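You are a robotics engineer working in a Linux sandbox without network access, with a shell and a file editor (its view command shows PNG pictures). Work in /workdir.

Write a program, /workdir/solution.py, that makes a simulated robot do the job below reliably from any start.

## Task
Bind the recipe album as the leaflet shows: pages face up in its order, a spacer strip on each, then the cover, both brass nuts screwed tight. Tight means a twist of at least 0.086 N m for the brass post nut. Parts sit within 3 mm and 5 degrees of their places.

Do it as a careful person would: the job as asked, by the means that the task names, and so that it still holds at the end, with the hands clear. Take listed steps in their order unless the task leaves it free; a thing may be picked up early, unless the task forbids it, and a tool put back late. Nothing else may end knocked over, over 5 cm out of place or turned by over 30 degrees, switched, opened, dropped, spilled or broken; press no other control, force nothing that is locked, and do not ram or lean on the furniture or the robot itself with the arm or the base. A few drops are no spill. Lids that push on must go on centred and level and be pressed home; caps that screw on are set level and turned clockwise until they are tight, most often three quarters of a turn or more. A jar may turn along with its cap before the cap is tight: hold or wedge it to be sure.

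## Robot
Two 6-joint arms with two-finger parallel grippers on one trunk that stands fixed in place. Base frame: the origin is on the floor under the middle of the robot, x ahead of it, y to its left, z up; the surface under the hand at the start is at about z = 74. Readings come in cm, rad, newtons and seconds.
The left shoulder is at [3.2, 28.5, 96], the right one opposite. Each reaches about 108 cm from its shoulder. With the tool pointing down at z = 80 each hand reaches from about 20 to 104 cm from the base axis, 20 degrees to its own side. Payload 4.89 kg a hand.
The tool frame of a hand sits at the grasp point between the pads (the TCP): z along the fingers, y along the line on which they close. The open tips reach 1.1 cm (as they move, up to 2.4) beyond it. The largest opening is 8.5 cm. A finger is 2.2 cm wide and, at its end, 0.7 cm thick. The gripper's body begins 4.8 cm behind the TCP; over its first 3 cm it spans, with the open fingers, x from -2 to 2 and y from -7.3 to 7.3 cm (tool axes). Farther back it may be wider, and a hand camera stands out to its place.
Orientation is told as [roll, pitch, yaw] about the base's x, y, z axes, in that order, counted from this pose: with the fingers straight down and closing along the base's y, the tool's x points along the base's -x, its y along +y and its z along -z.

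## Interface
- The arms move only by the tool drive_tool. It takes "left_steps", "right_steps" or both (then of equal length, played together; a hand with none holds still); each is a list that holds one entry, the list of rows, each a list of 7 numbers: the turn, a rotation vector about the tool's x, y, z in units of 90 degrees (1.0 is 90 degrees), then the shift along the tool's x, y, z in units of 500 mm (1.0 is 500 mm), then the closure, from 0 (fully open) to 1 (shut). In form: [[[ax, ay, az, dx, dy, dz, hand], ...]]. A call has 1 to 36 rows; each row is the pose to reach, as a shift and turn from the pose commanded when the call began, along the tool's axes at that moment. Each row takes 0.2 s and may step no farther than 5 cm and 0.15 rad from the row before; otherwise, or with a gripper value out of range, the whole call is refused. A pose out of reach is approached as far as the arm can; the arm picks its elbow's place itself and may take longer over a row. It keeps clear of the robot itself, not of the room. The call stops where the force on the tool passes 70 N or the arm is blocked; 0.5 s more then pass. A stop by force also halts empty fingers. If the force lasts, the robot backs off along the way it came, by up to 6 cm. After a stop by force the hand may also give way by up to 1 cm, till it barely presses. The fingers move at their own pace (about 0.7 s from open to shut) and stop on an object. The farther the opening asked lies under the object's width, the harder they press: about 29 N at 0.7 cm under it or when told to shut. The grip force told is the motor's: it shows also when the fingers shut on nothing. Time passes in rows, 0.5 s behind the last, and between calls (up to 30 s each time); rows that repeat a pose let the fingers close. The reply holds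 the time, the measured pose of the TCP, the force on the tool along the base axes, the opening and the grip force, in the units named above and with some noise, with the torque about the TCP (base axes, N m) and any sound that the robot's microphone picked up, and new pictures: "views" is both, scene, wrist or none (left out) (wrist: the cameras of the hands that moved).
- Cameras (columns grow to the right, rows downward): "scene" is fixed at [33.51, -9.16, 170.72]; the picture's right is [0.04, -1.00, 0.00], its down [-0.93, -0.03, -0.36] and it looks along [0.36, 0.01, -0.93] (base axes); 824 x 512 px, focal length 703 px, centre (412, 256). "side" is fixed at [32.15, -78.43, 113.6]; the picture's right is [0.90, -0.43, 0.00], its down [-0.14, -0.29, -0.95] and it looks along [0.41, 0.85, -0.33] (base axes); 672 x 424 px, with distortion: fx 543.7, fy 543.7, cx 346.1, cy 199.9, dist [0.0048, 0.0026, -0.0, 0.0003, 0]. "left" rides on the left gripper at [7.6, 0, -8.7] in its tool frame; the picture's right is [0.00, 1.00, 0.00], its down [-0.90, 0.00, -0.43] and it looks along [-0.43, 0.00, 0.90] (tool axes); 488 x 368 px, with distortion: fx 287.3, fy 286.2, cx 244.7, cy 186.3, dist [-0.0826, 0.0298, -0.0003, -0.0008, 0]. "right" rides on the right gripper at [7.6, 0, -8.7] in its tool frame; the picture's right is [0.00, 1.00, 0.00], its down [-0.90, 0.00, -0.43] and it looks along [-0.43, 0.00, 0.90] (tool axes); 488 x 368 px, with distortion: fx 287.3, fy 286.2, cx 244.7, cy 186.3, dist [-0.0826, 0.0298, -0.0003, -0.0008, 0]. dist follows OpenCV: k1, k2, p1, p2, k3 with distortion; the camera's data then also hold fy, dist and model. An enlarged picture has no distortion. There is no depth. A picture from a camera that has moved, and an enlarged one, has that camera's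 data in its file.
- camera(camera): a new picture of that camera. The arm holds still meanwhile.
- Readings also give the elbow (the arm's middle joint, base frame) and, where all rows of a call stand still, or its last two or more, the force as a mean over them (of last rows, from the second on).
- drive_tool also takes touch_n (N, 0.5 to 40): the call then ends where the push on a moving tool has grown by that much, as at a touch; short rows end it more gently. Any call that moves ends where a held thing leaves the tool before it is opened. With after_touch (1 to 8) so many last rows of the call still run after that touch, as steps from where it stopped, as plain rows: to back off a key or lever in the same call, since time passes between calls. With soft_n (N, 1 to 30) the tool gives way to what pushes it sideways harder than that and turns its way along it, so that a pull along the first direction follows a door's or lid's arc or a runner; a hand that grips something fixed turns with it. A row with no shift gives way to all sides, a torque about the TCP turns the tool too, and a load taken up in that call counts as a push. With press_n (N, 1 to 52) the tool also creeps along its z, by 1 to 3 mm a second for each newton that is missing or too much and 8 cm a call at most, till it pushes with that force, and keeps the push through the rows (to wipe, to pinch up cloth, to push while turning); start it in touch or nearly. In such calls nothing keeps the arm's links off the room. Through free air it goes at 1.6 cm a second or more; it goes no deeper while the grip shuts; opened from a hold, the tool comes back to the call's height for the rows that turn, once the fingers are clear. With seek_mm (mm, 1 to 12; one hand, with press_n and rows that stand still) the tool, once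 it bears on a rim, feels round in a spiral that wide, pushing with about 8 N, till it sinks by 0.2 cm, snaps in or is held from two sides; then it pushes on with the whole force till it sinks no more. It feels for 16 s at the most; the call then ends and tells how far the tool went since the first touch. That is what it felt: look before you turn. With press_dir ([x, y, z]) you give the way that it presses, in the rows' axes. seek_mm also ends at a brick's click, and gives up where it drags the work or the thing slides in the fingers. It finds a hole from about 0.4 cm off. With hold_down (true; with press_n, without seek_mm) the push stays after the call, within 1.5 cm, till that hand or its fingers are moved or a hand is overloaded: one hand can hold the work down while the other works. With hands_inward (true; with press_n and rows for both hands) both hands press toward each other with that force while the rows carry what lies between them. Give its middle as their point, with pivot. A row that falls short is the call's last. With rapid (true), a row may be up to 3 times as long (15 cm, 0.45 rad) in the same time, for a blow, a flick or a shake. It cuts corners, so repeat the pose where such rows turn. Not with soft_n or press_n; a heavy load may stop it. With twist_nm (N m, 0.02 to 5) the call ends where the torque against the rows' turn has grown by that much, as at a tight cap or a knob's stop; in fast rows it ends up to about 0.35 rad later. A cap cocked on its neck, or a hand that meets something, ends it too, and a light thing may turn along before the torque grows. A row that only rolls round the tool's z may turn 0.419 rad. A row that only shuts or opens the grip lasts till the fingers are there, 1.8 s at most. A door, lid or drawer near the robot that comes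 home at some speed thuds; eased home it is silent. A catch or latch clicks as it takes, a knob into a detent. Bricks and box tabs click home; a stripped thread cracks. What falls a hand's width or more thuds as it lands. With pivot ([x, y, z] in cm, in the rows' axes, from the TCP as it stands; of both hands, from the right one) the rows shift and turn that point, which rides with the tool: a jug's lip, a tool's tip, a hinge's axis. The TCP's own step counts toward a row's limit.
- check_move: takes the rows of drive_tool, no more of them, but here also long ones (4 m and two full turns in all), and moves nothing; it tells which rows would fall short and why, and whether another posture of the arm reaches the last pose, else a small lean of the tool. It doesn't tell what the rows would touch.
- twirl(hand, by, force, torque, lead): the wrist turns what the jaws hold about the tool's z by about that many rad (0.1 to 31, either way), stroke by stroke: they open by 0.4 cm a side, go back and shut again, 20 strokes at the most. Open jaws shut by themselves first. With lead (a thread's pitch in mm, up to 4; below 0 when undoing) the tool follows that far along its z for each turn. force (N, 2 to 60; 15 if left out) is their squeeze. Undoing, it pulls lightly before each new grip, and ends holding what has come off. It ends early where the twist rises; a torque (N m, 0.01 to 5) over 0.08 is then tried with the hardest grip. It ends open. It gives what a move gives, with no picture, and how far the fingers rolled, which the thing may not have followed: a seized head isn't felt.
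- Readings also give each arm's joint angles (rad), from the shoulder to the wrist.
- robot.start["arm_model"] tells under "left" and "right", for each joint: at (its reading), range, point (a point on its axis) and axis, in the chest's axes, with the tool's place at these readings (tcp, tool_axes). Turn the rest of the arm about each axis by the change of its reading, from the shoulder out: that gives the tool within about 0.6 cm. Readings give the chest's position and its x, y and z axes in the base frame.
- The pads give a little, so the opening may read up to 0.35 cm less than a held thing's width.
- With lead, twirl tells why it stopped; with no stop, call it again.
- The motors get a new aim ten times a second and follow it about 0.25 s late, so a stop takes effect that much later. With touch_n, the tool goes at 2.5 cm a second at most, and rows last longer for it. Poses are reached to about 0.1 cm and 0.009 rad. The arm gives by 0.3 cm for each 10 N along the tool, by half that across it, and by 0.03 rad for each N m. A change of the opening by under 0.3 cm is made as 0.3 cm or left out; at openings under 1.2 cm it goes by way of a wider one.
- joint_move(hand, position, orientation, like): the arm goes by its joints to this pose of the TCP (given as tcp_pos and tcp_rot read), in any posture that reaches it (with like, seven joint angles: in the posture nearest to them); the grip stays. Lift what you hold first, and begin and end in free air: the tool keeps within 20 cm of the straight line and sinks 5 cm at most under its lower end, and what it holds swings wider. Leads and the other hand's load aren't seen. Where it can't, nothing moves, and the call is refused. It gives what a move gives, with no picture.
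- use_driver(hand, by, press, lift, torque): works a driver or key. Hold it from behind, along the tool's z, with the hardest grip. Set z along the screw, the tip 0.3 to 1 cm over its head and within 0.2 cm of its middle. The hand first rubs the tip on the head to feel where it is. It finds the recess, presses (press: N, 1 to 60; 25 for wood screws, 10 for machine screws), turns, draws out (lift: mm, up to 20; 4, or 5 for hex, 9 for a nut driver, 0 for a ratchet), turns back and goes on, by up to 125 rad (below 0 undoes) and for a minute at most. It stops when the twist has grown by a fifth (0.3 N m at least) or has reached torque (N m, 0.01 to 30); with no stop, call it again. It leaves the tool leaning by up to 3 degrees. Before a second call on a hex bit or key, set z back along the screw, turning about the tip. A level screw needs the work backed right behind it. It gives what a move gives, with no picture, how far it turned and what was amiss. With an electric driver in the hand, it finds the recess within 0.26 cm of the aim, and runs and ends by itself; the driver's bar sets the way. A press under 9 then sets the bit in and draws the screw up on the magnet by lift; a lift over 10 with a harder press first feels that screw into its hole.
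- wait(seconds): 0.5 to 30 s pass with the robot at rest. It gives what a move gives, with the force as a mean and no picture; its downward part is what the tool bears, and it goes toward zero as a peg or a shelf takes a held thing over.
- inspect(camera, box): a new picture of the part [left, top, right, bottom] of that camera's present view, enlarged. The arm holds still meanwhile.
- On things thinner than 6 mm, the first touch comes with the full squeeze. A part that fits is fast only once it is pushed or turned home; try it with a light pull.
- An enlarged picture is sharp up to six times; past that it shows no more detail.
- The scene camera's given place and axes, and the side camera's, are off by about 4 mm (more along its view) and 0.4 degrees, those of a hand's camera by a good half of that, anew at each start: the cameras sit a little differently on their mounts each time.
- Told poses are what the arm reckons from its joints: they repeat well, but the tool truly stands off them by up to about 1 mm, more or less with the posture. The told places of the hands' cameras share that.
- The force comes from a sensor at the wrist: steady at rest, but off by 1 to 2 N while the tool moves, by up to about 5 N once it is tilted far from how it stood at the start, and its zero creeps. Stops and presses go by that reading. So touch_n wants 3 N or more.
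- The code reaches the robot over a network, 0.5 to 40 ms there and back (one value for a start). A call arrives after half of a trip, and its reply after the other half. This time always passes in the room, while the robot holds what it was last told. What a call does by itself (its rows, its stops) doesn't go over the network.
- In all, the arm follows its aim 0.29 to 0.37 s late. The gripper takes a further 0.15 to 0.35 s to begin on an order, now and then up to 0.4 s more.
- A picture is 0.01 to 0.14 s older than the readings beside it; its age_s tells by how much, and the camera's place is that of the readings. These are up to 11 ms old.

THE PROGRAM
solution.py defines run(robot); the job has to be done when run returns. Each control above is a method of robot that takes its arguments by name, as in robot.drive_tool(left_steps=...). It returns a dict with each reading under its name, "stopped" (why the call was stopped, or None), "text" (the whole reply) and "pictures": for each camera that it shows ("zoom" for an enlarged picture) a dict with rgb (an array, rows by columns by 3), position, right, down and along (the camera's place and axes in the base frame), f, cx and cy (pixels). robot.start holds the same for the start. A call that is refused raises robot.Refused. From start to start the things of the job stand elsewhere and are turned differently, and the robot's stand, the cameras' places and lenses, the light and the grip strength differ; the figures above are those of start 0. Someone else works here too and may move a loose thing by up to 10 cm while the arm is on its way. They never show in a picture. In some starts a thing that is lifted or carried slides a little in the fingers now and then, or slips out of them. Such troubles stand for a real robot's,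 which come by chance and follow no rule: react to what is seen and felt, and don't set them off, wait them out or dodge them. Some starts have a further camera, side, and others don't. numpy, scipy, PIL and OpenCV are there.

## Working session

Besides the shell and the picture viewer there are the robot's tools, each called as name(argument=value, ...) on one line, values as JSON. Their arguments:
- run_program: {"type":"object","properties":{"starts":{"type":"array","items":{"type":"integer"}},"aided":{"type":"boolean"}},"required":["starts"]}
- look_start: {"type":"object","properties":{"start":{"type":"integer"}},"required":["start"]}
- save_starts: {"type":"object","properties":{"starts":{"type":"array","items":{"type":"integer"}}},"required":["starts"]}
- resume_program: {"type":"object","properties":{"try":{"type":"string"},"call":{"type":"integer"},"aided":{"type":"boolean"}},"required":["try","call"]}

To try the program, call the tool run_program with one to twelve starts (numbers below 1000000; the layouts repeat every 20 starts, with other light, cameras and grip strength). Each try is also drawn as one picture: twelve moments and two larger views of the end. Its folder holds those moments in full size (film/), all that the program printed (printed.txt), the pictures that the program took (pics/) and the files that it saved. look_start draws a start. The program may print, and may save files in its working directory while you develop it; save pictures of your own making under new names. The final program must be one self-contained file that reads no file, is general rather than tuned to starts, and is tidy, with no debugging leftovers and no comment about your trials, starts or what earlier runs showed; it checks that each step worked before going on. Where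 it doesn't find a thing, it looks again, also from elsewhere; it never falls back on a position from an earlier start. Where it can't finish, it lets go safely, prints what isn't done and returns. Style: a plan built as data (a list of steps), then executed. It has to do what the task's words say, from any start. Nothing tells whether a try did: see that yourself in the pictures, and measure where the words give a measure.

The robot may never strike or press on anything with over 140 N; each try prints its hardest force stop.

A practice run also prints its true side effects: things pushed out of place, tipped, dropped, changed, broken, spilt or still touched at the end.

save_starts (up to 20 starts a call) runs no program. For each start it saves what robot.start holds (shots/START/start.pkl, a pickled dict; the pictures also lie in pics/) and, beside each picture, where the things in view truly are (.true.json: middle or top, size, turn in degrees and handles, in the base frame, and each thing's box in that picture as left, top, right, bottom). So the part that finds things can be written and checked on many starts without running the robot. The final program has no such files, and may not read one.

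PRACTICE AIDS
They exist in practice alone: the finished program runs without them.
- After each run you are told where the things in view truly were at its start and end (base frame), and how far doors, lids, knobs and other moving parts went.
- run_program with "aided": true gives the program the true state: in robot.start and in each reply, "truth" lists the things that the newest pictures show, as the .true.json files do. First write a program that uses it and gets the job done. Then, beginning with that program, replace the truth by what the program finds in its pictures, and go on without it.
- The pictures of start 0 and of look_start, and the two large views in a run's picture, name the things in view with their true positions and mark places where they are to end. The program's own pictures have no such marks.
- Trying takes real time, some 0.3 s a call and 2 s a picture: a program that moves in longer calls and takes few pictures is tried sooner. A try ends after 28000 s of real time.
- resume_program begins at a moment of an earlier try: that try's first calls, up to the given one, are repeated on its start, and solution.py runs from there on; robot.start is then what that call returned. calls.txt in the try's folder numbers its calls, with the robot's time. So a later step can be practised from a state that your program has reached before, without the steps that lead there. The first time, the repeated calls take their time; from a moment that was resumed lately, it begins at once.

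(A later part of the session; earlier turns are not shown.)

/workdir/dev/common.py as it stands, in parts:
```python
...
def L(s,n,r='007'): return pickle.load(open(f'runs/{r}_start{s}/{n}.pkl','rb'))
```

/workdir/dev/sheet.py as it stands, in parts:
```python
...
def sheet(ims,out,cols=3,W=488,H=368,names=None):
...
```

```bash
cd /workdir && ls . src dev runs && cat src/a_head.py
```

```text
.:
dev
pics
runs
shots
solution.py
src
start0

dev:
a1.png
a2.png
col.py
common.py
e1.py
e2.py
e3.py
e4.py
e5.py
e6.py
lib0.py
m0.png
m12.png
m16.png
m4.png
m8.png
mont.py
rect.py
s2.py
sheet.py
summ.py
t1.py

runs:
002_start4
003_start4
004_start1
005_start1
006_start1
007_start0
007_start15
007_start18
007_start19
007_start2
007_start5

src:
a_head.py
b_vision.py
"""Bind the recipe album: pages in the leaflet's order, a strip on each, the cover, two nuts.

Lengths are in cm, angles in rad, poses are 4 x 4 matrices in the base frame.
A sheet's frame lies in the middle of its top face: x across it toward the spine, y along it.
The album's frame is that of its back cover. A nut's z points out of its closed top.
"""
import itertools
from collections import namedtuple

import cv2
import numpy as np
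from scipy.optimize import least_squares
from scipy.spatial.transform import Rotation

# ---------------------------------------------------------------- the kit

TABLE_Z = 74.0                  # rough; the hands feel for the true heights
BOARD_HALF = (15.0, 33.0)
BOARD_THICK = 1.1
RISER = 0.8                     # loose sheets lie this high over the board
ALBUM_RISE = 1.44               # top of the back cover over the board
CRADLE_HALF = (3.5, 8.3)
HALF_LENGTH = 7.5
RELIEF = 0.3                    # raised print on a page, as thick as a strip
POSTS = np.array([[2.0, -5.0, 3.06], [2.0, 5.0, 3.06]])     # their tips
SHOULDER = 2.18                 # under this height a post is thicker
NUT_RADIUS, NUT_HALF = 0.8, 0.55
NUT_LEAD_IN = 0.35              # a nut slips this far onto its post before the thread takes
PITCH = 0.08
TIGHT_NM = 0.16                 # well over the 0.086 N m that count as tight
LEAFLET_LEAN = np.radians(60)
LEAFLET_SIZE = (30.0, 42.0)
LEAFLET_PAGES = [(22.3, 0.0), (22.5, -13.5), (13.6, 13.5), (13.7, 0.0)]    # steps 2 to 5

# Tones against the board's grey: log red/green, log blue/green, log green; then their spreads.
COLOURS = {
    "red": ((1.15, -0.12, -0.65), (0.28, 0.18, 0.6)),
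    "yellow": ((0.23, -1.35, 0.45), (0.16, 0.38, 0.6)),
    "teal": ((-1.0, -0.04, 0.28), (0.33, 0.16, 0.6)),
    "pink": ((0.41, 0.09, 0.33), (0.14, 0.10, 0.5)),
    "kraft": ((0.2, -0.35, 0.38), (0.10, 0.12, 0.45)),
    "cream": ((0.05, -0.11, 0.88), (0.08, 0.09, 0.32)),
    "brown": ((0.39, -0.2, -0.74), (0.16, 0.16, 0.45)),
}
PAGE_COLOURS = ("pink", "red", "teal", "yellow")


def patch(colour, x0, x1, y0, y1, margin):
    """Pattern of a rectangle that has a colour which its surroundings lack."""
    around = [(x0 - margin, x0, y0, y1), (x1, x1 + margin, y0, y1),
              (x0, x1, y0 - margin, y0), (x0, x1, y1, y1 + margin)]
    return [(colour, 1.0, (x0, x1, y0, y1))] + [(colour, -0.25, box) for box in around]


def sheet_pattern(colour, cup=0.0):
    """Pattern of a page or cover; cup weighs the red cup that marks the title cover."""
    body = [(c, 0.7 * w, box) for c, w, box in patch(colour, -2.7, 1.2, -7.5, 7.5, 0.8)]
    return body + [("brown", 0.3, (1.2, 2.7, -7.5, 7.5)), ("red", cup, (-1.8, 0.2, 4.2, 5.8))]


# face: the span across the sheet that has its colour; holes: how far off its middle they lie.
Kind = namedtuple("Kind", "name colour width thick face holes pattern least_score")
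KINDS = {c: Kind(c + " page", c, 5.4, 0.2, (-2.7, 1.2), 2.0, sheet_pattern(c), 0.3)
         for c in PAGE_COLOURS}
KINDS["cover"] = Kind("title cover", "kraft", 5.4, 0.24, (-2.7, 1.2), 2.0,
                      sheet_pattern("kraft", cup=0.5), 0.6)
KINDS["strip"] = Kind("spacer strip", "cream", 1.4, 0.3, (-0.7, 0.7), 0.0,
                      patch("cream", -0.7, 0.7, -7.5, 7.5, 0.7), 0.35)
ALBUM_PATTERN = [("kraft", 0.5, (-2.7, 1.2, -8.2, 8.2)), ("brown", 0.4, (1.2, 2.7, -7.5, 7.5)),
                 ("kraft", 0.1, (1.2, 3.2, 7.6, 8.2)), ("kraft", 0.1, (1.2, 3.2, -8.2, -7.6)),
                 ("red", -0.5, (-1.8, 0.2, 4.2, 5.8))]
BOARD_PATTERN = patch("dark", -14.3, 14.3, -32.3, 32.3, 2.0)
LEAFLET_PATTERN = (patch("dark", 2.4, 6.85, -19.65, -7.5, 1.0)
                   + [("dark", 0.5, (3.0, 6.5, -5.0, 5.0))]
                   + [("dark", 0.1, (x - 1, x + 1, y - 4, y + 4)) for x, y in LEAFLET_PAGES]
                   + [("dark", -0.3, (9.0, 26.0, y - 1, y + 1)) for y in (-6.75, 6.75)])
NUT_PATTERN = ([("brass", 1.0, (-0.55, 0.55, -0.55, 0.55))]
               + [("brass", -0.5, box) for _, _, box in patch("brass", -1.2, 1.2, -1.2, 1.2, 0.6)[1:]])


class Trouble(Exception):
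    """A step did not work out as it should."""


# ---------------------------------------------------------------- geometry

UP = np.array([0.0, 0.0, 1.0])
FINGERS_DOWN = np.diag([-1.0, 1.0, -1.0])


def frame(position=(0, 0, 0), rotation=np.eye(3)):
    pose = np.eye(4)
    pose[:3, :3], pose[:3, 3] = rotation, position
    return pose


def turned(position, yaw=0.0, pitch=0.0, roll=0.0):
    return frame(position, Rotation.from_euler("xyz", [roll, pitch, yaw]).as_matrix())


def tool_pose(position, yaw=0.0, pitch=0.0, roll=0.0):
    return turned(position, yaw, pitch, roll) @ frame(rotation=FINGERS_DOWN)


def tool_angles(pose):
    """Yaw, pitch and roll as tool_pose takes them."""
    return Rotation.from_matrix(pose[:3, :3] @ FINGERS_DOWN).as_euler("xyz")[::-1]


def nudge(vector):
    return frame(vector[:3], Rotation.from_rotvec(vector[3:]).as_matrix())


def inverse(pose):
    return np.linalg.inv(pose)


def carried(pose, points):
    return np.asarray(points, float) @ pose[:3, :3].T + pose[:3, 3]


def raised(pose, by):
    return frame(UP * by) @ pose


def at_height(pose, z):
    return raised(pose, z - pose[2, 3])


def yaw_of(pose):
    return np.arctan2(-pose[0, 1], pose[1, 1])


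def wrapped(angle):
    return (angle + np.pi) % (2 * np.pi) - np.pi


def unit(vectors):
    return vectors / np.linalg.norm(vectors, axis=-1, keepdims=True)


def gap(one, other):
    """Distance and angle between two poses."""
    step = inverse(one) @ other
    return np.linalg.norm(step[:3, 3]), Rotation.from_matrix(step[:3, :3]).magnitude()


def along_axis(position, axis):
    """A pose whose z is the given axis."""
    return turned(position, np.arctan2(axis[1], axis[0]), np.arccos(np.clip(axis[2], -1, 1)))


def rings(profile, count=48):
    """Points on a body of revolution, given as (radius, height) pairs."""
    angles = np.linspace(0, 2 * np.pi, count, endpoint=False)
    return np.array([(r * np.cos(a), r * np.sin(a), z) for r, z in profile for a in angles])


NUT_BODY = rings([(0.76, -0.55), (0.8, -0.51), (0.8, 0.49), (0.74, 0.55)])
POST_BODY = rings([(0.14, 0.0), (0.245, -0.22), (0.245, -0.7)])
```

```bash
cd /workdir && cat src/b_vision.py
```

```text
# ---------------------------------------------------------------- seeing


class Camera:
    """What is learnt about one camera: how it sits on its mount and how it shows grey."""

    def __init__(self, robot, name):
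        self.robot, self.name = robot, name
        self.mount = np.eye(4)
        self.grey = np.array([0.0, 0.0, 4.5])

    def look(self):
        return View(self.robot.camera(camera=self.name)["pictures"][self.name], self)

    def enlarge(self, view, point, radius):
        """An enlarged picture round a point; view is a whole picture from the same place."""
        size = np.array(view.rgb.shape[1::-1])
        half = size * np.clip(radius * view.scale(point) / size[1], 1 / 12, 0.5)
        middle = np.clip(view.pixels(point), half, size - half)
        box = [int(round(v)) for v in (*(middle - half), *(middle + half))]
        return View(self.robot.inspect(camera=self.name, box=box)["pictures"]["zoom"], self)

    def balance(self, view, board):
        """Take the grey from the free lanes of the board."""
        lanes = [(x, y, 0) for x in np.arange(-12, 13) for y in np.arange(-14, 15)
                 if x > 5 or abs(y) > 9]
        tones = view.tones(view.colours(carried(board, lanes)))
        tones = tones[tones[:, 2] > -1.0]
        if len(tones) < 20:
            raise Trouble("the board is not in view")
        self.grey = self.grey + np.median(tones, axis=0)


class View:
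    """One picture and the way in which it maps the room."""

    def __init__(self, picture, camera):
        self.camera = camera
        self.rgb = np.asarray(picture["rgb"], np.float32)
        axes = np.column_stack([picture[key] for key in ("right", "down", "along")])
        self.told = frame(picture["position"], axes)
        self.focal = np.array([picture["f"], picture.get("fy", picture["f"])])
        self.centre = np.array([picture["cx"], picture["cy"]])
        self.distortion = picture.get("dist", np.zeros(5))

    @property
    def pose(self):
        return self.told @ self.camera.mount

    @property
    def eye(self):
        return self.pose[:3, 3]

    def scale(self, point):
        """Pixels for each cm at a point."""
        return self.focal[0] / carried(inverse(self.pose), point)[2]

    def pixels(self, points):
        seen = carried(inverse(self.pose), points)
        depth = np.maximum(seen[..., 2], 0.1)
        x, y = seen[..., 0] / depth, seen[..., 1] / depth
        k1, k2, p1, p2, k3 = self.distortion
        r = np.minimum(x * x + y * y, 1.5)
        bulge = 1 + r * (k1 + r * (k2 + r * k3))
        bent = [x * bulge + 2 * p1 * x * y + p2 * (r + 2 * x * x),
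                y * bulge + 2 * p2 * x * y + p1 * (r + 2 * y * y)]
        return np.stack(bent, axis=-1) * self.focal + self.centre

    def ray(self, pixel):
        """The line of sight through a pixel of an enlarged picture."""
        return self.pose[:3, :3] @ unit(np.append((pixel - self.centre) / self.focal, 1))

    def onto(self, plane, points):
        """Where the lines of sight through points meet a frame's xy plane, in that frame."""
        eye, points = carried(inverse(plane), self.eye), carried(inverse(plane), points)
        return eye + (points - eye) * eye[2] / (eye[2] - points[..., 2:])

    def sample(self, pixels):
        """Colours at pixels; black outside the picture."""
        grid = np.clip(pixels, -9, 9999).astype(np.float32).reshape(len(pixels), -1, 2)
        return cv2.remap(self.rgb, grid, None, cv2.INTER_LINEAR).reshape(*pixels.shape[:-1], 3)

    def colours(self, points):
        return self.sample(self.pixels(points))

    def tones(self, colours):
        red, green, blue = np.moveaxis(np.log(colours + 10.0), -1, 0)
        return np.stack([red - green, blue - green, green], axis=-1) - self.camera.grey


def yellowness(tones):
    """Near 0 for grey, red and brown, 0.25 for wood, 0.5 for brass."""
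    red, blue = np.exp(tones[..., 0]), np.exp(tones[..., 1])
    return (np.minimum(red, 1) - blue) / np.maximum(red, 1)


def likeness(tones, colour):
    """How well tones fit a named colour, from 0 to 1."""
    if colour == "dark":
        return np.clip((np.percentile(tones[..., 2], 75) - tones[..., 2] - 0.15) / 0.35, 0, 1)
    if colour == "brass":
        return np.clip((yellowness(tones) - 0.27) / 0.15, 0, 1)
    middle, spread = COLOURS[colour]
    return np.exp(-0.5 * np.sum(((tones - middle) / spread) ** 2, axis=-1))


def find_pattern(view, pattern, window, half, yaws, cell, count=1):
    """The best places for a pattern in the window's xy plane, as (score, pose) pairs."""
    xs, ys = (np.arange(-h, h + cell / 2, cell) for h in half)
    grid = np.stack(np.meshgrid(xs, ys, [0.0], indexing="ij"), axis=-1)[:, :, 0]
    tones = view.tones(view.colours(carried(window, grid)))
    pattern = [entry for entry in pattern if entry[1]]
    maps = {colour: likeness(tones, colour).astype(np.float32) for colour, _, _ in pattern}
    corner = np.abs([box for _, _, box in pattern]).max(axis=0)
    steps = int(np.hypot(corner[:2].max(), corner[2:].max()) / cell) + 1
    dx, dy = np.mgrid[-steps:steps + 1, -steps:steps + 1].astype(np.float32) * cell

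    def inside(values, low, high):
        return np.clip(np.minimum(values - low, high - values) / cell + 0.5, 0, 1)

    best, best_yaw = np.full(grid.shape[:2], -9.0), np.zeros(grid.shape[:2])
    for yaw in yaws:
        x, y = dx * np.cos(yaw) + dy * np.sin(yaw), dy * np.cos(yaw) - dx * np.sin(yaw)
        kernels = dict.fromkeys(maps, 0.0)
        for colour, weight, (x0, x1, y0, y1) in pattern:
            box = inside(x, x0, x1) * inside(y, y0, y1)
            kernels[colour] = kernels[colour] + weight * box / box.sum()
        score = sum(cv2.filter2D(maps[c], -1, kernels[c], borderType=cv2.BORDER_REPLICATE)
                    for c in maps)
        best_yaw[score > best] = yaw
        best = np.maximum(best, score)

    found = []
    for _ in range(count):
        peak = np.unravel_index(np.argmax(best), best.shape)
        place = turned(grid[peak], best_yaw[peak])
        found.append((best[peak], window @ place))
        off = np.abs(carried(inverse(place), grid))
        best[(off[..., 0] < corner[:2].max()) & (off[..., 1] < corner[2:].max())] = -9
    return found


def sheet_outline(kind, pose, eye):
    """Points round a sheet's coloured face and their outward directions, in its frame."""
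    low, high = kind.face
    sides = [((x, y, 0), (way, 0, 0)) for x, way in ((low, -1), (high, 1))
             for y in np.linspace(-6.7, 6.7, 12)]
    ends = [((x, way * HALF_LENGTH, 0), (0, way, 0)) for way in (-1, 1)
            for x in np.linspace(low + 0.45, high - 0.45, 4)]
    points, outward = np.array(sides + ends, float).transpose(1, 0, 2)
    flank_shows = np.sum((carried(inverse(pose), eye) - points) * outward, axis=1) > 0
    printed = (outward[:, 0] > 0) & (high < kind.width / 2)
    points[flank_shows & ~printed, 2] = -kind.thick / 2
    return points, outward


def sheet_edges(view, kind, pose, points, outward, span):
    """Look across each outline point for the edge: its offset, and whether there is one."""
    offsets = np.linspace(-span, span, 81 if span > 0.3 else 21)
    lengthwise = np.linspace(-0.2, 0.2, 5)[:, None] * np.cross(UP, outward)[:, None, None]
    probes = points[:, None, None] + offsets[:, None, None] * outward[:, None, None] + lengthwise
    colours = view.colours(carried(pose, probes))
    in_picture = colours.any(axis=(2, 3))
    colours = colours.mean(axis=2)
    own = np.minimum(2 * likeness(view.tones(colours), kind.colour), 1)
    between = (offsets[1:] + offsets[:-1]) / 2
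    if span > 0.3:
        width = int(0.25 / (offsets[1] - offsets[0]))
        kernel = np.concatenate([np.arange(1, width + 1), -np.arange(width, 0, -1)])[None]
        drop = cv2.filter2D(own, -1, 2 * kernel / np.abs(kernel).sum(),
                            borderType=cv2.BORDER_REPLICATE)[:, 1:]
        best = np.argmax(drop - 0.15 * np.abs(between) / span, axis=1)
        rows = np.arange(len(points))
        beyond = in_picture[rows, np.minimum(best + width, len(between))]
        return between[best], (drop[rows, best] > 0.3) & beyond
    contrast = colours[:, :3].mean(axis=1) - colours[:, -3:].mean(axis=1)
    fall = np.maximum(np.einsum("psc,pc->ps", -np.diff(colours, axis=1), contrast), 1e-6) ** 3
    clear = (own[:, :3].mean(axis=1) - own[:, -3:].mean(axis=1) > 0.25) & in_picture[:, -1]
    return fall @ between / fall.sum(axis=1), clear


def fit_sheet(view, kind, guess, slack):
    """Fit a sheet's pose to its edges; slack is how far each of its six freedoms may be off.

    Returns None where too little of the outline is seen.
    """
    change = np.zeros(6)
    for span in (1.2, 0.5, 0.2, 0.16):
        pose = guess @ nudge(change)
        points, outward = sheet_outline(kind, pose, view.eye)
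        offsets, clear = sheet_edges(view, kind, pose, points, outward, span)
        edges = carried(pose, points + offsets[:, None] * outward)

        def misses(trial):
            return np.sum((view.onto(guess @ nudge(trial) @ frame(), edges) - points
                           - sunk(trial)) * outward, axis=1)

        def sunk(trial):
            sight = points - carried(inverse(guess @ nudge(trial)), view.eye)
            return -sight * points[:, 2:] / sight[:, 2:]

        def cost(trial):
            miss = misses(trial)[clear] / (span / 10)
            return np.append(miss / (1 + (miss / 2) ** 2) ** 0.4, trial / slack)

        change = least_squares(cost, change, x_scale=slack).x
    good = clear & (np.abs(misses(change)) < 0.07)
    if good.mean() < 0.5 or good[outward[:, 1] != 0].sum() < 3:
        return None
    return guess @ nudge(change)


def brass_blob(view, point, radius):
    """Outline pixels of the brass spot of about that radius which lies nearest to a point."""
    size = radius * view.scale(point)
    mask = yellowness(view.tones(cv2.GaussianBlur(view.rgb, (0, 0), 1.5))) > 0.38
    disc = cv2.getStructuringElement(cv2.MORPH_ELLIPSE, (int(size / 4) | 1,) * 2)
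    mask = cv2.morphologyEx(mask.astype(np.uint8), cv2.MORPH_CLOSE, disc)
    mask = cv2.morphologyEx(mask, cv2.MORPH_OPEN, disc)
    hulls = [cv2.convexHull(c) for c in
             cv2.findContours(mask, cv2.RETR_EXTERNAL, cv2.CHAIN_APPROX_SIMPLE)[0]]
    hulls = [h[:, 0].astype(float) for h in hulls
             if 0.45 < cv2.contourArea(h) / (np.pi * size ** 2) < 2.0]
    return min(hulls, key=lambda h: np.linalg.norm(h.mean(axis=0) - view.pixels(point)),
               default=None)


def silhouette(view, body, count=40):
    """Evenly spaced pixels round a convex body, with their outward directions."""
    hull = cv2.convexHull(view.pixels(body).astype(np.float32))[:, 0]
    loop = np.vstack([hull, hull[:1]])
    run = np.append(0, np.cumsum(np.linalg.norm(np.diff(loop, axis=0), axis=1)))
    marks = (np.arange(count) + 0.5) * run[-1] / count
    pixels = np.column_stack([np.interp(marks, run, loop[:, i]) for i in (0, 1)])
    tangents = unit(np.diff(loop, axis=0)[np.searchsorted(run, marks) - 1])
    outward = tangents[:, ::-1] * (1, -1)
    return pixels, outward * np.sign(np.sum(outward * (pixels - hull.mean(axis=0))))


def brass_edges(view, pixels, outward, span):
    """Where the brass ends near these silhouette pixels: edge pixels and their directions."""
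    offsets = np.arange(-int(span) - 2, int(span) + 3.0)
    lengthwise = np.arange(-2, 3)[:, None] * (outward[:, ::-1] * (1, -1))[:, None, None]
    probes = pixels[:, None, None] + offsets[:, None, None] * outward[:, None, None] + lengthwise
    yellow = yellowness(view.tones(view.sample(probes).mean(axis=2)))
    fall = cv2.GaussianBlur(yellow[:, :-4] - yellow[:, 4:], (5, 1), 1.0)
    clear = fall.max(axis=1) > 0.06
    edges = pixels + offsets[2:-2][fall.argmax(axis=1), None] * outward
    return edges[clear], outward[clear]


def overhang(view, body, edges, outward):
    """How far a body's silhouette stands out over the edges that were seen, in cm."""
    reach = (view.pixels(body) @ outward.T).max(axis=0) - np.sum(edges * outward, axis=1)
    return reach / view.scale(body[0])


def soften(misses):
    """Residuals for least squares in which outliers count little."""
    return misses / (1 + (misses / 2) ** 2) ** 0.4


def post_edges(view, tip):
    """The edges round the top of the post whose tip is expected near this point."""
    body, scale = POST_BODY + tip, view.scale(tip)
    pixels, outward = silhouette(view, body)
    upward = unit(view.pixels(tip) - view.pixels(tip - UP))
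    free = outward @ upward > -0.2
    yellow = yellowness(view.tones(cv2.GaussianBlur(view.rgb, (0, 0), 0.03 * scale)))
    yellow = np.clip(yellow, 0.2, 0.5).astype(np.float32)
    shifts = np.mgrid[-30:31, -30:31].reshape(2, -1).T * 0.025 * scale

    def level(offset):
        probes = shifts[:, None] + (pixels + offset * scale * outward)[free]
        return cv2.remap(yellow, probes.astype(np.float32), None, cv2.INTER_LINEAR,
                         borderMode=cv2.BORDER_REPLICATE).mean(axis=1)

    score = level(-0.06) - level(0.06)
    if score.max() < 0.06:
        raise Trouble("a post is not where it should be")
    return brass_edges(view, pixels[free] + shifts[score.argmax()], outward[free], 0.06 * scale)


def fit_nut(views, guess, slack):
    """Fit a nut's pose to its silhouettes; None where they don't fit a nut."""
    change = np.zeros(6)
    for span in (0.3, 0.15, 0.08):
        body = carried(guess @ nudge(change), NUT_BODY)
        edges = [brass_edges(v, *silhouette(v, body), span * v.scale(body[0])) for v in views]

        def misses(trial):
            moved = carried(guess @ nudge(trial), NUT_BODY)
            return np.concatenate([overhang(v, moved, *e) for v, e in zip(views, edges)])

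        change = least_squares(lambda t: np.append(soften(misses(t) / (span / 6)), t / slack),
                               change, x_scale=slack).x
    if np.sum(np.abs(misses(change)) < 0.05) < 20 * len(views):
        return None
    return guess @ nudge(change)


def shows_hole(view, nut):
    """Whether the face of a nut that its z points out of has the threaded hole."""
    middle, rim = (view.tones(view.colours(carried(nut, rings([(r, NUT_HALF) for r in radii]))))
                   for radii in ((0.06, 0.12, 0.18), (0.4, 0.5, 0.6)))
    return np.abs(middle - np.median(rim, axis=0))[:, 2].mean() > 0.15


def locate_nut(views, near):
    """The pose of a nut from enlarged pictures taken from two sides; None if there is none."""
    blobs = [brass_blob(view, near, NUT_RADIUS) for view in views]
    if any(blob is None for blob in blobs):
        return None
    rays = [v.ray((b.min(axis=0) + b.max(axis=0)) / 2) for v, b in zip(views, blobs)]
    across = [np.eye(3) - np.outer(ray, ray) for ray in rays]
    centre = np.linalg.solve(sum(across), sum(a @ v.eye for a, v in zip(across, views)))
    ways = rings([(1, 0)], 24)[:, :2]

    def mismatch(pose):
        body = carried(pose, NUT_BODY)
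        return sum(np.std(overhang(v, body, b[(b @ ways.T).argmax(axis=0)], ways))
                   for v, b in zip(views, blobs))

    axes = rings([(np.sin(tilt), np.cos(tilt)) for tilt in np.radians(range(0, 91, 15))], 24)
    guess = min((along_axis(centre, axis) for axis in axes), key=mismatch)
    nut = fit_nut(views, guess, np.array([0.5, 0.5, 0.5, 0.5, 0.5, 0.01]))
    if nut is None:
        return None
    over = turned((0, 0, 0), roll=np.pi)
    view, face = max(itertools.product(views, (nut, nut @ over)),
                     key=lambda pair: unit(pair[0].eye - centre) @ pair[1][:3, 2])
    return face @ over if shows_hole(view, face) else face
```

```bash
cd /workdir && cat dev/common.py dev/lib0.py dev/e6.py dev/t1.py
```

```text
import sys,pickle,json,time; sys.path.insert(0,'dev')
exec(open('src/a_head.py').read()+open('src/b_vision.py').read())
from sheet import sheet
np.set_printoptions(precision=2,suppress=True,linewidth=160)
def truth(s):
    th={}
    for c in ['scene','left','right','side']:
        for x in json.load(open(f'shots/{s%20}/pics/000_{c}.true.json'))['things']: th[(x['name'],tuple(x['centre']))]=x
    return list(th.values())
def get(T,n): return [t for t in T if n in t['name']]
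def L(s,n,r='007'): return pickle.load(open(f'runs/{r}_start{s}/{n}.pkl','rb'))
import numpy as np, cv2, pickle, time
from scipy.spatial.transform import Rotation as Rot
R0=np.diag([-1.,1.,-1.])
def rpy2R(r): return Rot.from_euler('xyz',r).as_matrix()@R0
def R2rpy(R): return Rot.from_matrix(R@R0.T).as_euler('xyz')
def down(yaw,pitch=0.,roll=0.): return rpy2R([roll,pitch,yaw])
class Bot:
    def __init__(s,robot):
        s.r=robot; s.last=robot.start; s.grip={h:max(0,1-robot.start[h+'_opening']/8.5) for h in ('left','right')}; s.n=0; s.saved={}
    def pos(s,h): return np.array(s.last[h+'_tcp_pos'],float)
    def R(s,h): return rpy2R(s.last[h+'_tcp_rot'])
    def upd(s,rep):
        d=dict(s.last); d.update(rep); s.last=d; return rep
    def show(s,h,tag=''):
        l=s.last; print(tag,h,'t',l['clock'],'p',l[h+'_tcp_pos'],'r',l[h+'_tcp_rot'],'F',l[h+'_contact_force'],'T',l[h+'_wrist_torque'],'op',l[h+'_opening'],'gf',l[h+'_grasp_force'],'stop',l['stopped'])
    def rows(s,h,rows,**kw):
        return s.upd(s.r.drive_tool(**{h+'_steps':[[[float(v) for v in r] for r in rows]]},**kw))
    def move(s,h,p=None,R=None,op=None,step=4.,ang=0.14,hold=0,**kw):
        if op is not None: s.grip[h]=min(1,max(0,1-op/8.5))
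        p=s.pos(h) if p is None else np.array(p,float); R=s.R(h) if R is None else R
        while True:
            p0,Ra=s.pos(h),s.R(h)
            d=Ra.T@(p-p0); w=Rot.from_matrix(Ra.T@R).as_rotvec()
            n=max(1,int(np.ceil(max(np.linalg.norm(d)/step,np.linalg.norm(w)/ang))))
            m=min(n,36-hold)
            rows=[list(w*(i/n)/(np.pi/2))+list(d*(i/n)/50)+[s.grip[h]] for i in range(1,m+1)]
            rows+=[rows[-1]]*hold
            rep=s.rows(h,rows,**kw)
            if m==n or rep['stopped']: return rep
    def jaws(s,h,op,n=2):
        s.grip[h]=min(1,max(0,1-op/8.5))
        return s.rows(h,[[0]*6+[s.grip[h]]]*n)
    def cam(s,c,name=None):
        rep=s.r.camera(camera=c); s.upd(rep); p=rep['pictures'][c]; s.keep(name,p,rep); return p
    def zoom(s,c,box,name=None):
        rep=s.r.inspect(camera=c,box=[int(b) for b in box]); s.upd(rep); p=rep['pictures']['zoom']; s.keep(name,p,rep); return p
    def keep(s,name,p,rep):
        if name:
            pickle.dump(dict(pic=p,read={k:v for k,v in s.last.items() if k not in('pictures','arm_model')}),open(f'{name}.pkl','wb'))
def proj(pic,P):
    P=np.atleast_2d(P)-pic['position']
    z=P@pic['along']; x=P@pic['right']/z; y=P@pic['down']/z
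    if 'dist' in pic:
        k1,k2,p1,p2,k3=pic['dist']; r=x*x+y*y; g=1+k1*r+k2*r*r+k3*r**3
        x,y=x*g+2*p1*x*y+p2*(r+2*x*x),y*g+p1*(r+2*y*y)+2*p2*x*y
    return np.stack([pic['cx']+pic['f']*x,pic['cy']+pic.get('fy',pic['f'])*y],1)
def boxat(pic,P,half):
    u,v=proj(pic,P)[0]; H,W=pic['rgb'].shape[:2]; hh=half*H/W
    u=np.clip(u,half,W-half); v=np.clip(v,hh,H-hh)
    return [u-half,v-hh,u+half,v+hh]
def run(robot):
    b=Bot(robot); t0=time.time()
    T=robot.start['truth']
    def get(n,T): return [t for t in T if n in t['name']]
    B=np.array(get('board',T)[0]['centre']); B[2]=0; A=B+[1,0,0]
    park={'left':[48,B[1]+42,98],'right':[48,B[1]-42,98]}
    for h in park: b.move(h,park[h],down(0))
    b.cam('scene','scene'); T=b.last['truth']
    h='right'
    b.move(h,B+[-2,-4,103],down(0,-0.65),hold=1); b.show(h,'leaf'); b.cam(h,'leaf')
    nuts=[np.array(t['centre']) for t in get('nut',T)]
    for h,sg in (('right',1),('left',-1)):
        for k,yaw in enumerate([-sg*np.pi/2,0,sg*np.pi/2]):
            b.move(h,A+[0,0,84],down(yaw),hold=1); p=b.cam(h,f'{h}_alb{k}')
            if k==2:
                for j in (0,1): b.zoom(h,boxat(p,A+[2,10*j-5,79.2],41),f'{h}_post{j}')
        spots=[('strip',[-7.5,0]),('yellow',[9.7,-23]),('cover',[0.5,-23])] if h=='right' else [('red',[9.7,23]),('pink',[0,23]),('teal',[-9.7,23])]
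        for n,o in spots:
            b.move(h,B+[o[0],o[1],83],down(sg*np.pi/2),hold=1); b.cam(h,f'{h}_{n}')
        for i,c in enumerate(nuts):
            if (c[1]>0)!=(h=='left'): continue
            for j,s in enumerate((-1,1)):
                R=down(0,-0.15)
                cam=c+np.array([-4.5,s*5,20])
                b.move(h,cam-R@[7.6,0,-8.7]+[-3,0,0],R,hold=1); b.show(h,f'nut{i} {cam-R@[7.6,0,-8.7]}')
                p=b.cam(h,f'nut{i}_{j}'); b.zoom(h,boxat(p,c,61),f'nut{i}_{j}z')
        b.move(h,park[h],down(0))
    print('real',time.time()-t0,b.last['clock'])
exec(open('dev/common.py').read())
for s in [0,2,5,15,18,19,13,14,6,9]:
    T=truth(s); cam=Camera(None,'scene')
    try: p=L(s,'scene')['pic']
    except: p=pickle.load(open(f'shots/{s}/start.pkl','rb'))['pictures']['scene']
    v=View(p,cam); t0=time.time()
    sc,B=find_pattern(v,BOARD_PATTERN,frame((65,0,75.1)),(40,65),np.radians(np.arange(-30,31,2)),0.5)[0]
    cam.balance(v,B)
    print('==',s,'board %.2f'%sc,B[:2,3]-get(T,'board')[0]['centre'][:2],np.degrees(yaw_of(B)),cam.grey,time.time()-t0)
    sc,A=find_pattern(v,ALBUM_PATTERN,raised(B,1.44),(18,36),np.radians(np.arange(-20,21,2)),0.2)[0]
    print(' album %.2f'%sc,A[:2,3]-get(T,'back')[0]['centre'][:2],np.degrees(yaw_of(A)).round())
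    for k,n in [('red','red'),('yellow','yellow'),('teal','teal'),('pink','pink'),('cover','title'),('strip','spacer')]:
        t0=time.time()
        r=find_pattern(v,KINDS[k].pattern,raised(B,1.1),(27,45),np.radians(np.arange(-180 if k!='strip' else 0,180,6)),0.3,6 if k=='strip' else 2)
        print('  ',k,[('%.2f'%sc,'%.1f'%min(np.linalg.norm(P[:2,3]-t['centre'][:2]) for t in get(T,n)),int(np.degrees(yaw_of(P)).round())) for sc,P in r],'%.1fs'%(time.time()-t0))
    r=find_pattern(v,NUT_PATTERN,raised(B,0.3),(27,45),[0],0.15,6)
    print('   nut',[('%.2f'%sc,'%.1f'%min(np.linalg.norm(P[:2,3]-t['centre'][:2]) for t in get(T,'nut')),tuple((P[:2,3]-B[:2,3]).round().tolist())) for sc,P in r])
```

```bash
cd /workdir && cat dev/sheet.py && cat > dev/v1.py <<'E'
exec(open('dev/common.py').read())
names=['scene','leaf','right_alb0','right_alb1','right_alb2','right_post0','right_post1','right_strip','right_cover','left_red','nut0_0','nut0_0z']
sheet([cv2.resize(L(0,n)['pic']['rgb'],(488,368)) for n in names],'dev/a1.png',4,names=names)
E
python3 dev/v1.py; ls runs/007_start0 runs/004_start1; cat dev/e3.py
```

```text
import sys,pickle,numpy as np,cv2
def sheet(ims,out,cols=3,W=488,H=368,names=None):
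    o=[]
    for i,im in enumerate(ims):
        s=min(W/im.shape[1],H/im.shape[0]); r=cv2.resize(im,None,fx=s,fy=s,interpolation=cv2.INTER_AREA if s<1 else cv2.INTER_CUBIC)
        c=np.zeros((H,W,3),np.uint8); c[:min(H,r.shape[0]),:min(W,r.shape[1])]=r[:H,:W]
        if names: cv2.putText(c,str(names[i]),(4,16),0,0.5,(255,0,255),1)
        o.append(c)
    while len(o)%cols: o.append(np.zeros((H,W,3),np.uint8))
    cv2.imwrite(out,np.vstack([np.hstack(o[i:i+cols]) for i in range(0,len(o),cols)])[:,:,::-1])
if __name__=='__main__':
    d=sys.argv[1]; names=sys.argv[3:]
    sheet([pickle.load(open(f'{d}/{n}.pkl','rb'))['pic']['rgb'] for n in names],sys.argv[2],names=names)
runs/004_start1:
after0.pkl
after1.pkl
after2.pkl
after3.pkl
after4.pkl
after5.pkl
after6.pkl
after7.pkl
after8.pkl
calls.txt
end.pkl
film
film.png
held0.pkl
held1.pkl
held2.pkl
held3.pkl
held4.pkl
held5.pkl
held6.pkl
held7.pkl
held8.pkl
nutheld.pkl
pics
printed.txt
solution.py

runs/007_start0:
calls.txt
film
film.png
leaf.pkl
left_alb0.pkl
left_alb1.pkl
left_alb2.pkl
left_pink.pkl
left_post0.pkl
left_post1.pkl
left_red.pkl
left_teal.pkl
nut0_0.pkl
nut0_0z.pkl
nut0_1.pkl
nut0_1z.pkl
nut1_0.pkl
nut1_0z.pkl
nut1_1.pkl
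nut1_1z.pkl
pics
printed.txt
right_alb0.pkl
right_alb1.pkl
right_alb2.pkl
right_cover.pkl
right_post0.pkl
right_post1.pkl
right_strip.pkl
right_yellow.pkl
scene.pkl
solution.py
def reach(op): return float(np.interp(op,[0,1.6,3,5.4,6.5,8.5],[2.41,2.42,2.35,2.04,1.76,1.1]))
def run(robot):
    b=Bot(robot)
    T=robot.start['truth']
    def get(n,T): return [t for t in T if n in t['name']]
    A=np.array(get('back',T)[0]['centre'])
    def settle(h,p,R,n=4):
        b.move(h,p,R)
        for i in range(n):
            e=b.pos(h)-p; w=Rot.from_matrix(b.R(h)@R.T).as_rotvec()
            print('   settle',i,np.round(e,2),np.round(w,3))
            if np.abs(e).max()<0.025 and np.abs(w).max()<0.004: break
            b.move(h,p,R)
    def truth(n):
        rep=robot.camera(camera='side')
        for t in rep['truth']:
            if np.hypot(*(np.array(t['centre'])-A)[:2])<7 and 'board' not in t['name']: print('    T',t['name'],t['centre'],t['yaw'],t['tilt'],t['foot_top_z'])
    strips=get('spacer',T)
    seq=[]
    for c,s in zip(['red','yellow','teal','pink'],strips): seq+= [get(c,T)[0],s]
    seq.append(get('title',T)[0])
    top=76.5
    park={'left':[50,A[1]+38,95],'right':[50,A[1]-38,95]}
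    for h in park: b.move(h,park[h],down(0))
    for k,t in enumerate(seq):
        c=np.array(t['centre']); w=t['size'][1]
        h='left' if c[1]>A[1]+5 else 'right'
        R=down(np.pi/2 if h=='right' else -np.pi/2)
        under=0.2
        zg=75.9-under+reach(w)
        print('====',t['name'],h)
        b.move(h,[c[0],c[1],84],R,op=w+1.2)
        settle(h,np.array([c[0],c[1],zg]),R)
        b.jaws(h,w-0.8); b.show(h,'grip')
        b.move(h,[c[0],c[1],zg+4.6],R,step=2); b.show(h,'lift')
        x=A[0]+(2.0 if w<2 else 0)
        settle(h,np.array([x,A[1],zg+4.0]),R)
        b.cam(h,f'held{k}')
        b.move(h,[x,A[1],zg+top-75.9-0.1],R,step=0.2,touch_n=4); b.show(h,'down'); print('  bottom at',b.pos(h)[2]-zg+75.9,'top',top)
        b.upd(robot.wait(seconds=0.5)); b.show(h,'wait')
        b.jaws(h,w+0.8); b.show(h,'open')
        b.move(h,[x,A[1],84],R,step=2)
        b.cam(h,f'after{k}')
        truth(t['name'])
        top+=0.3 if w<2 else 0.2
        b.move(h,park[h],R)
    h='right'; R=down(np.pi/2)
    c=np.array(get('nut',T)[0]['centre'])
    zg=75.1+0.25+2.42
    b.move(h,[c[0],c[1],84],R,op=2.8)
    settle(h,np.array([c[0],c[1],zg]),R)
    b.jaws(h,0.8); b.show(h,'grip')
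    b.move(h,[c[0],c[1],zg+5],R,step=2)
    settle(h,np.array([A[0]+2,A[1]-5,zg+4.8]),R)
    b.cam(h,'nutheld')
    b.move(h,[A[0]+2,A[1]-5,zg+3.5],R,step=0.1,touch_n=4); b.show(h,'down'); print('  bottom at',b.pos(h)[2]-zg+75.1)
    truth('')
    for i in range(5):
        rep=b.upd(robot.twirl(hand=h,by=6.28,force=15,torque=0.12,lead=1.0)); b.show(h,'twirl'); print([l for l in rep['text'].split('\n') if not l.startswith(('left','right_','chest'))], [k for k in rep if not k.startswith(('left','right'))])
        truth('')
    b.move(h,b.pos(h)+[0,0,8]); b.cam(h,'end')
```

View /workdir/dev/a1.png

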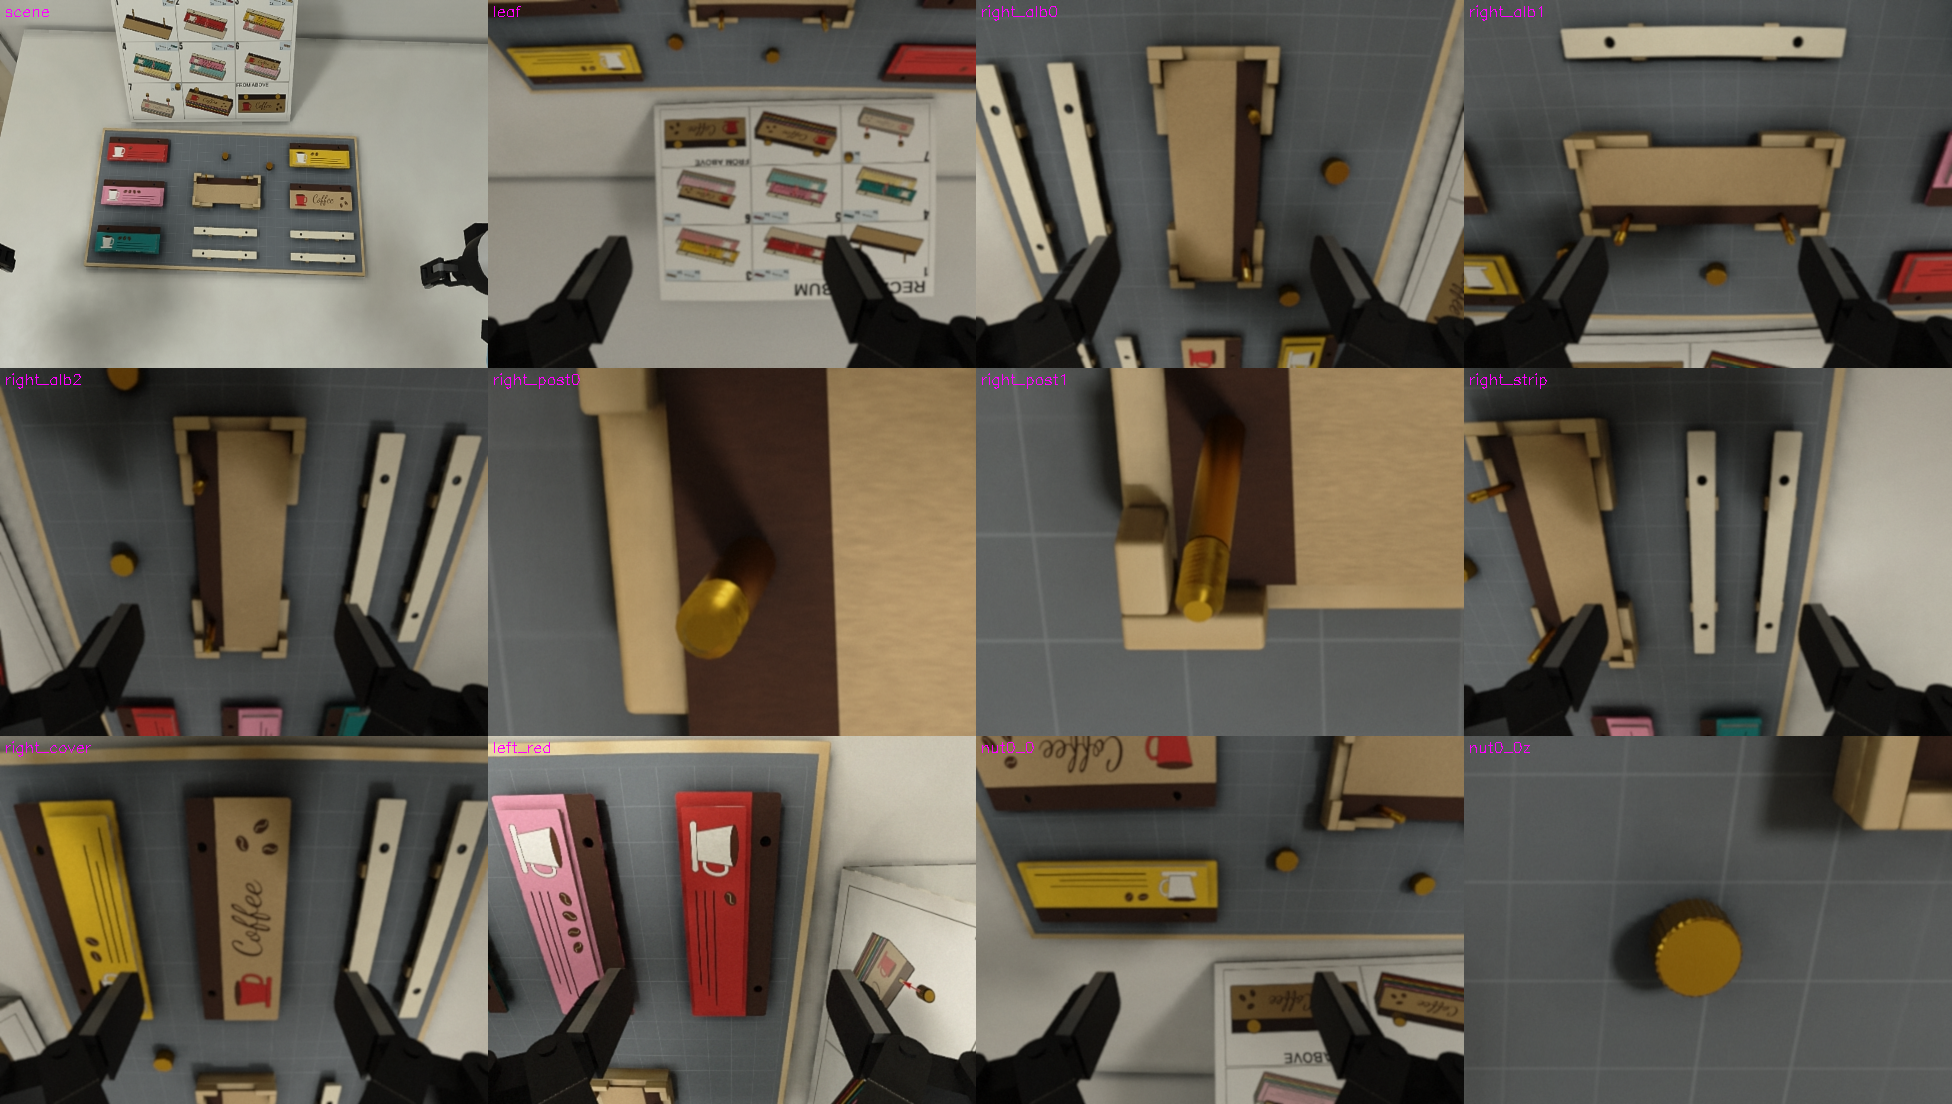

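```bash
cd /workdir && python3 dev/sheet.py runs/004_start1 dev/a1.png held0 after0 held1 after1 held2 after2 held7 after7 held8 after8 nutheld end
```

```text
(no output)
```

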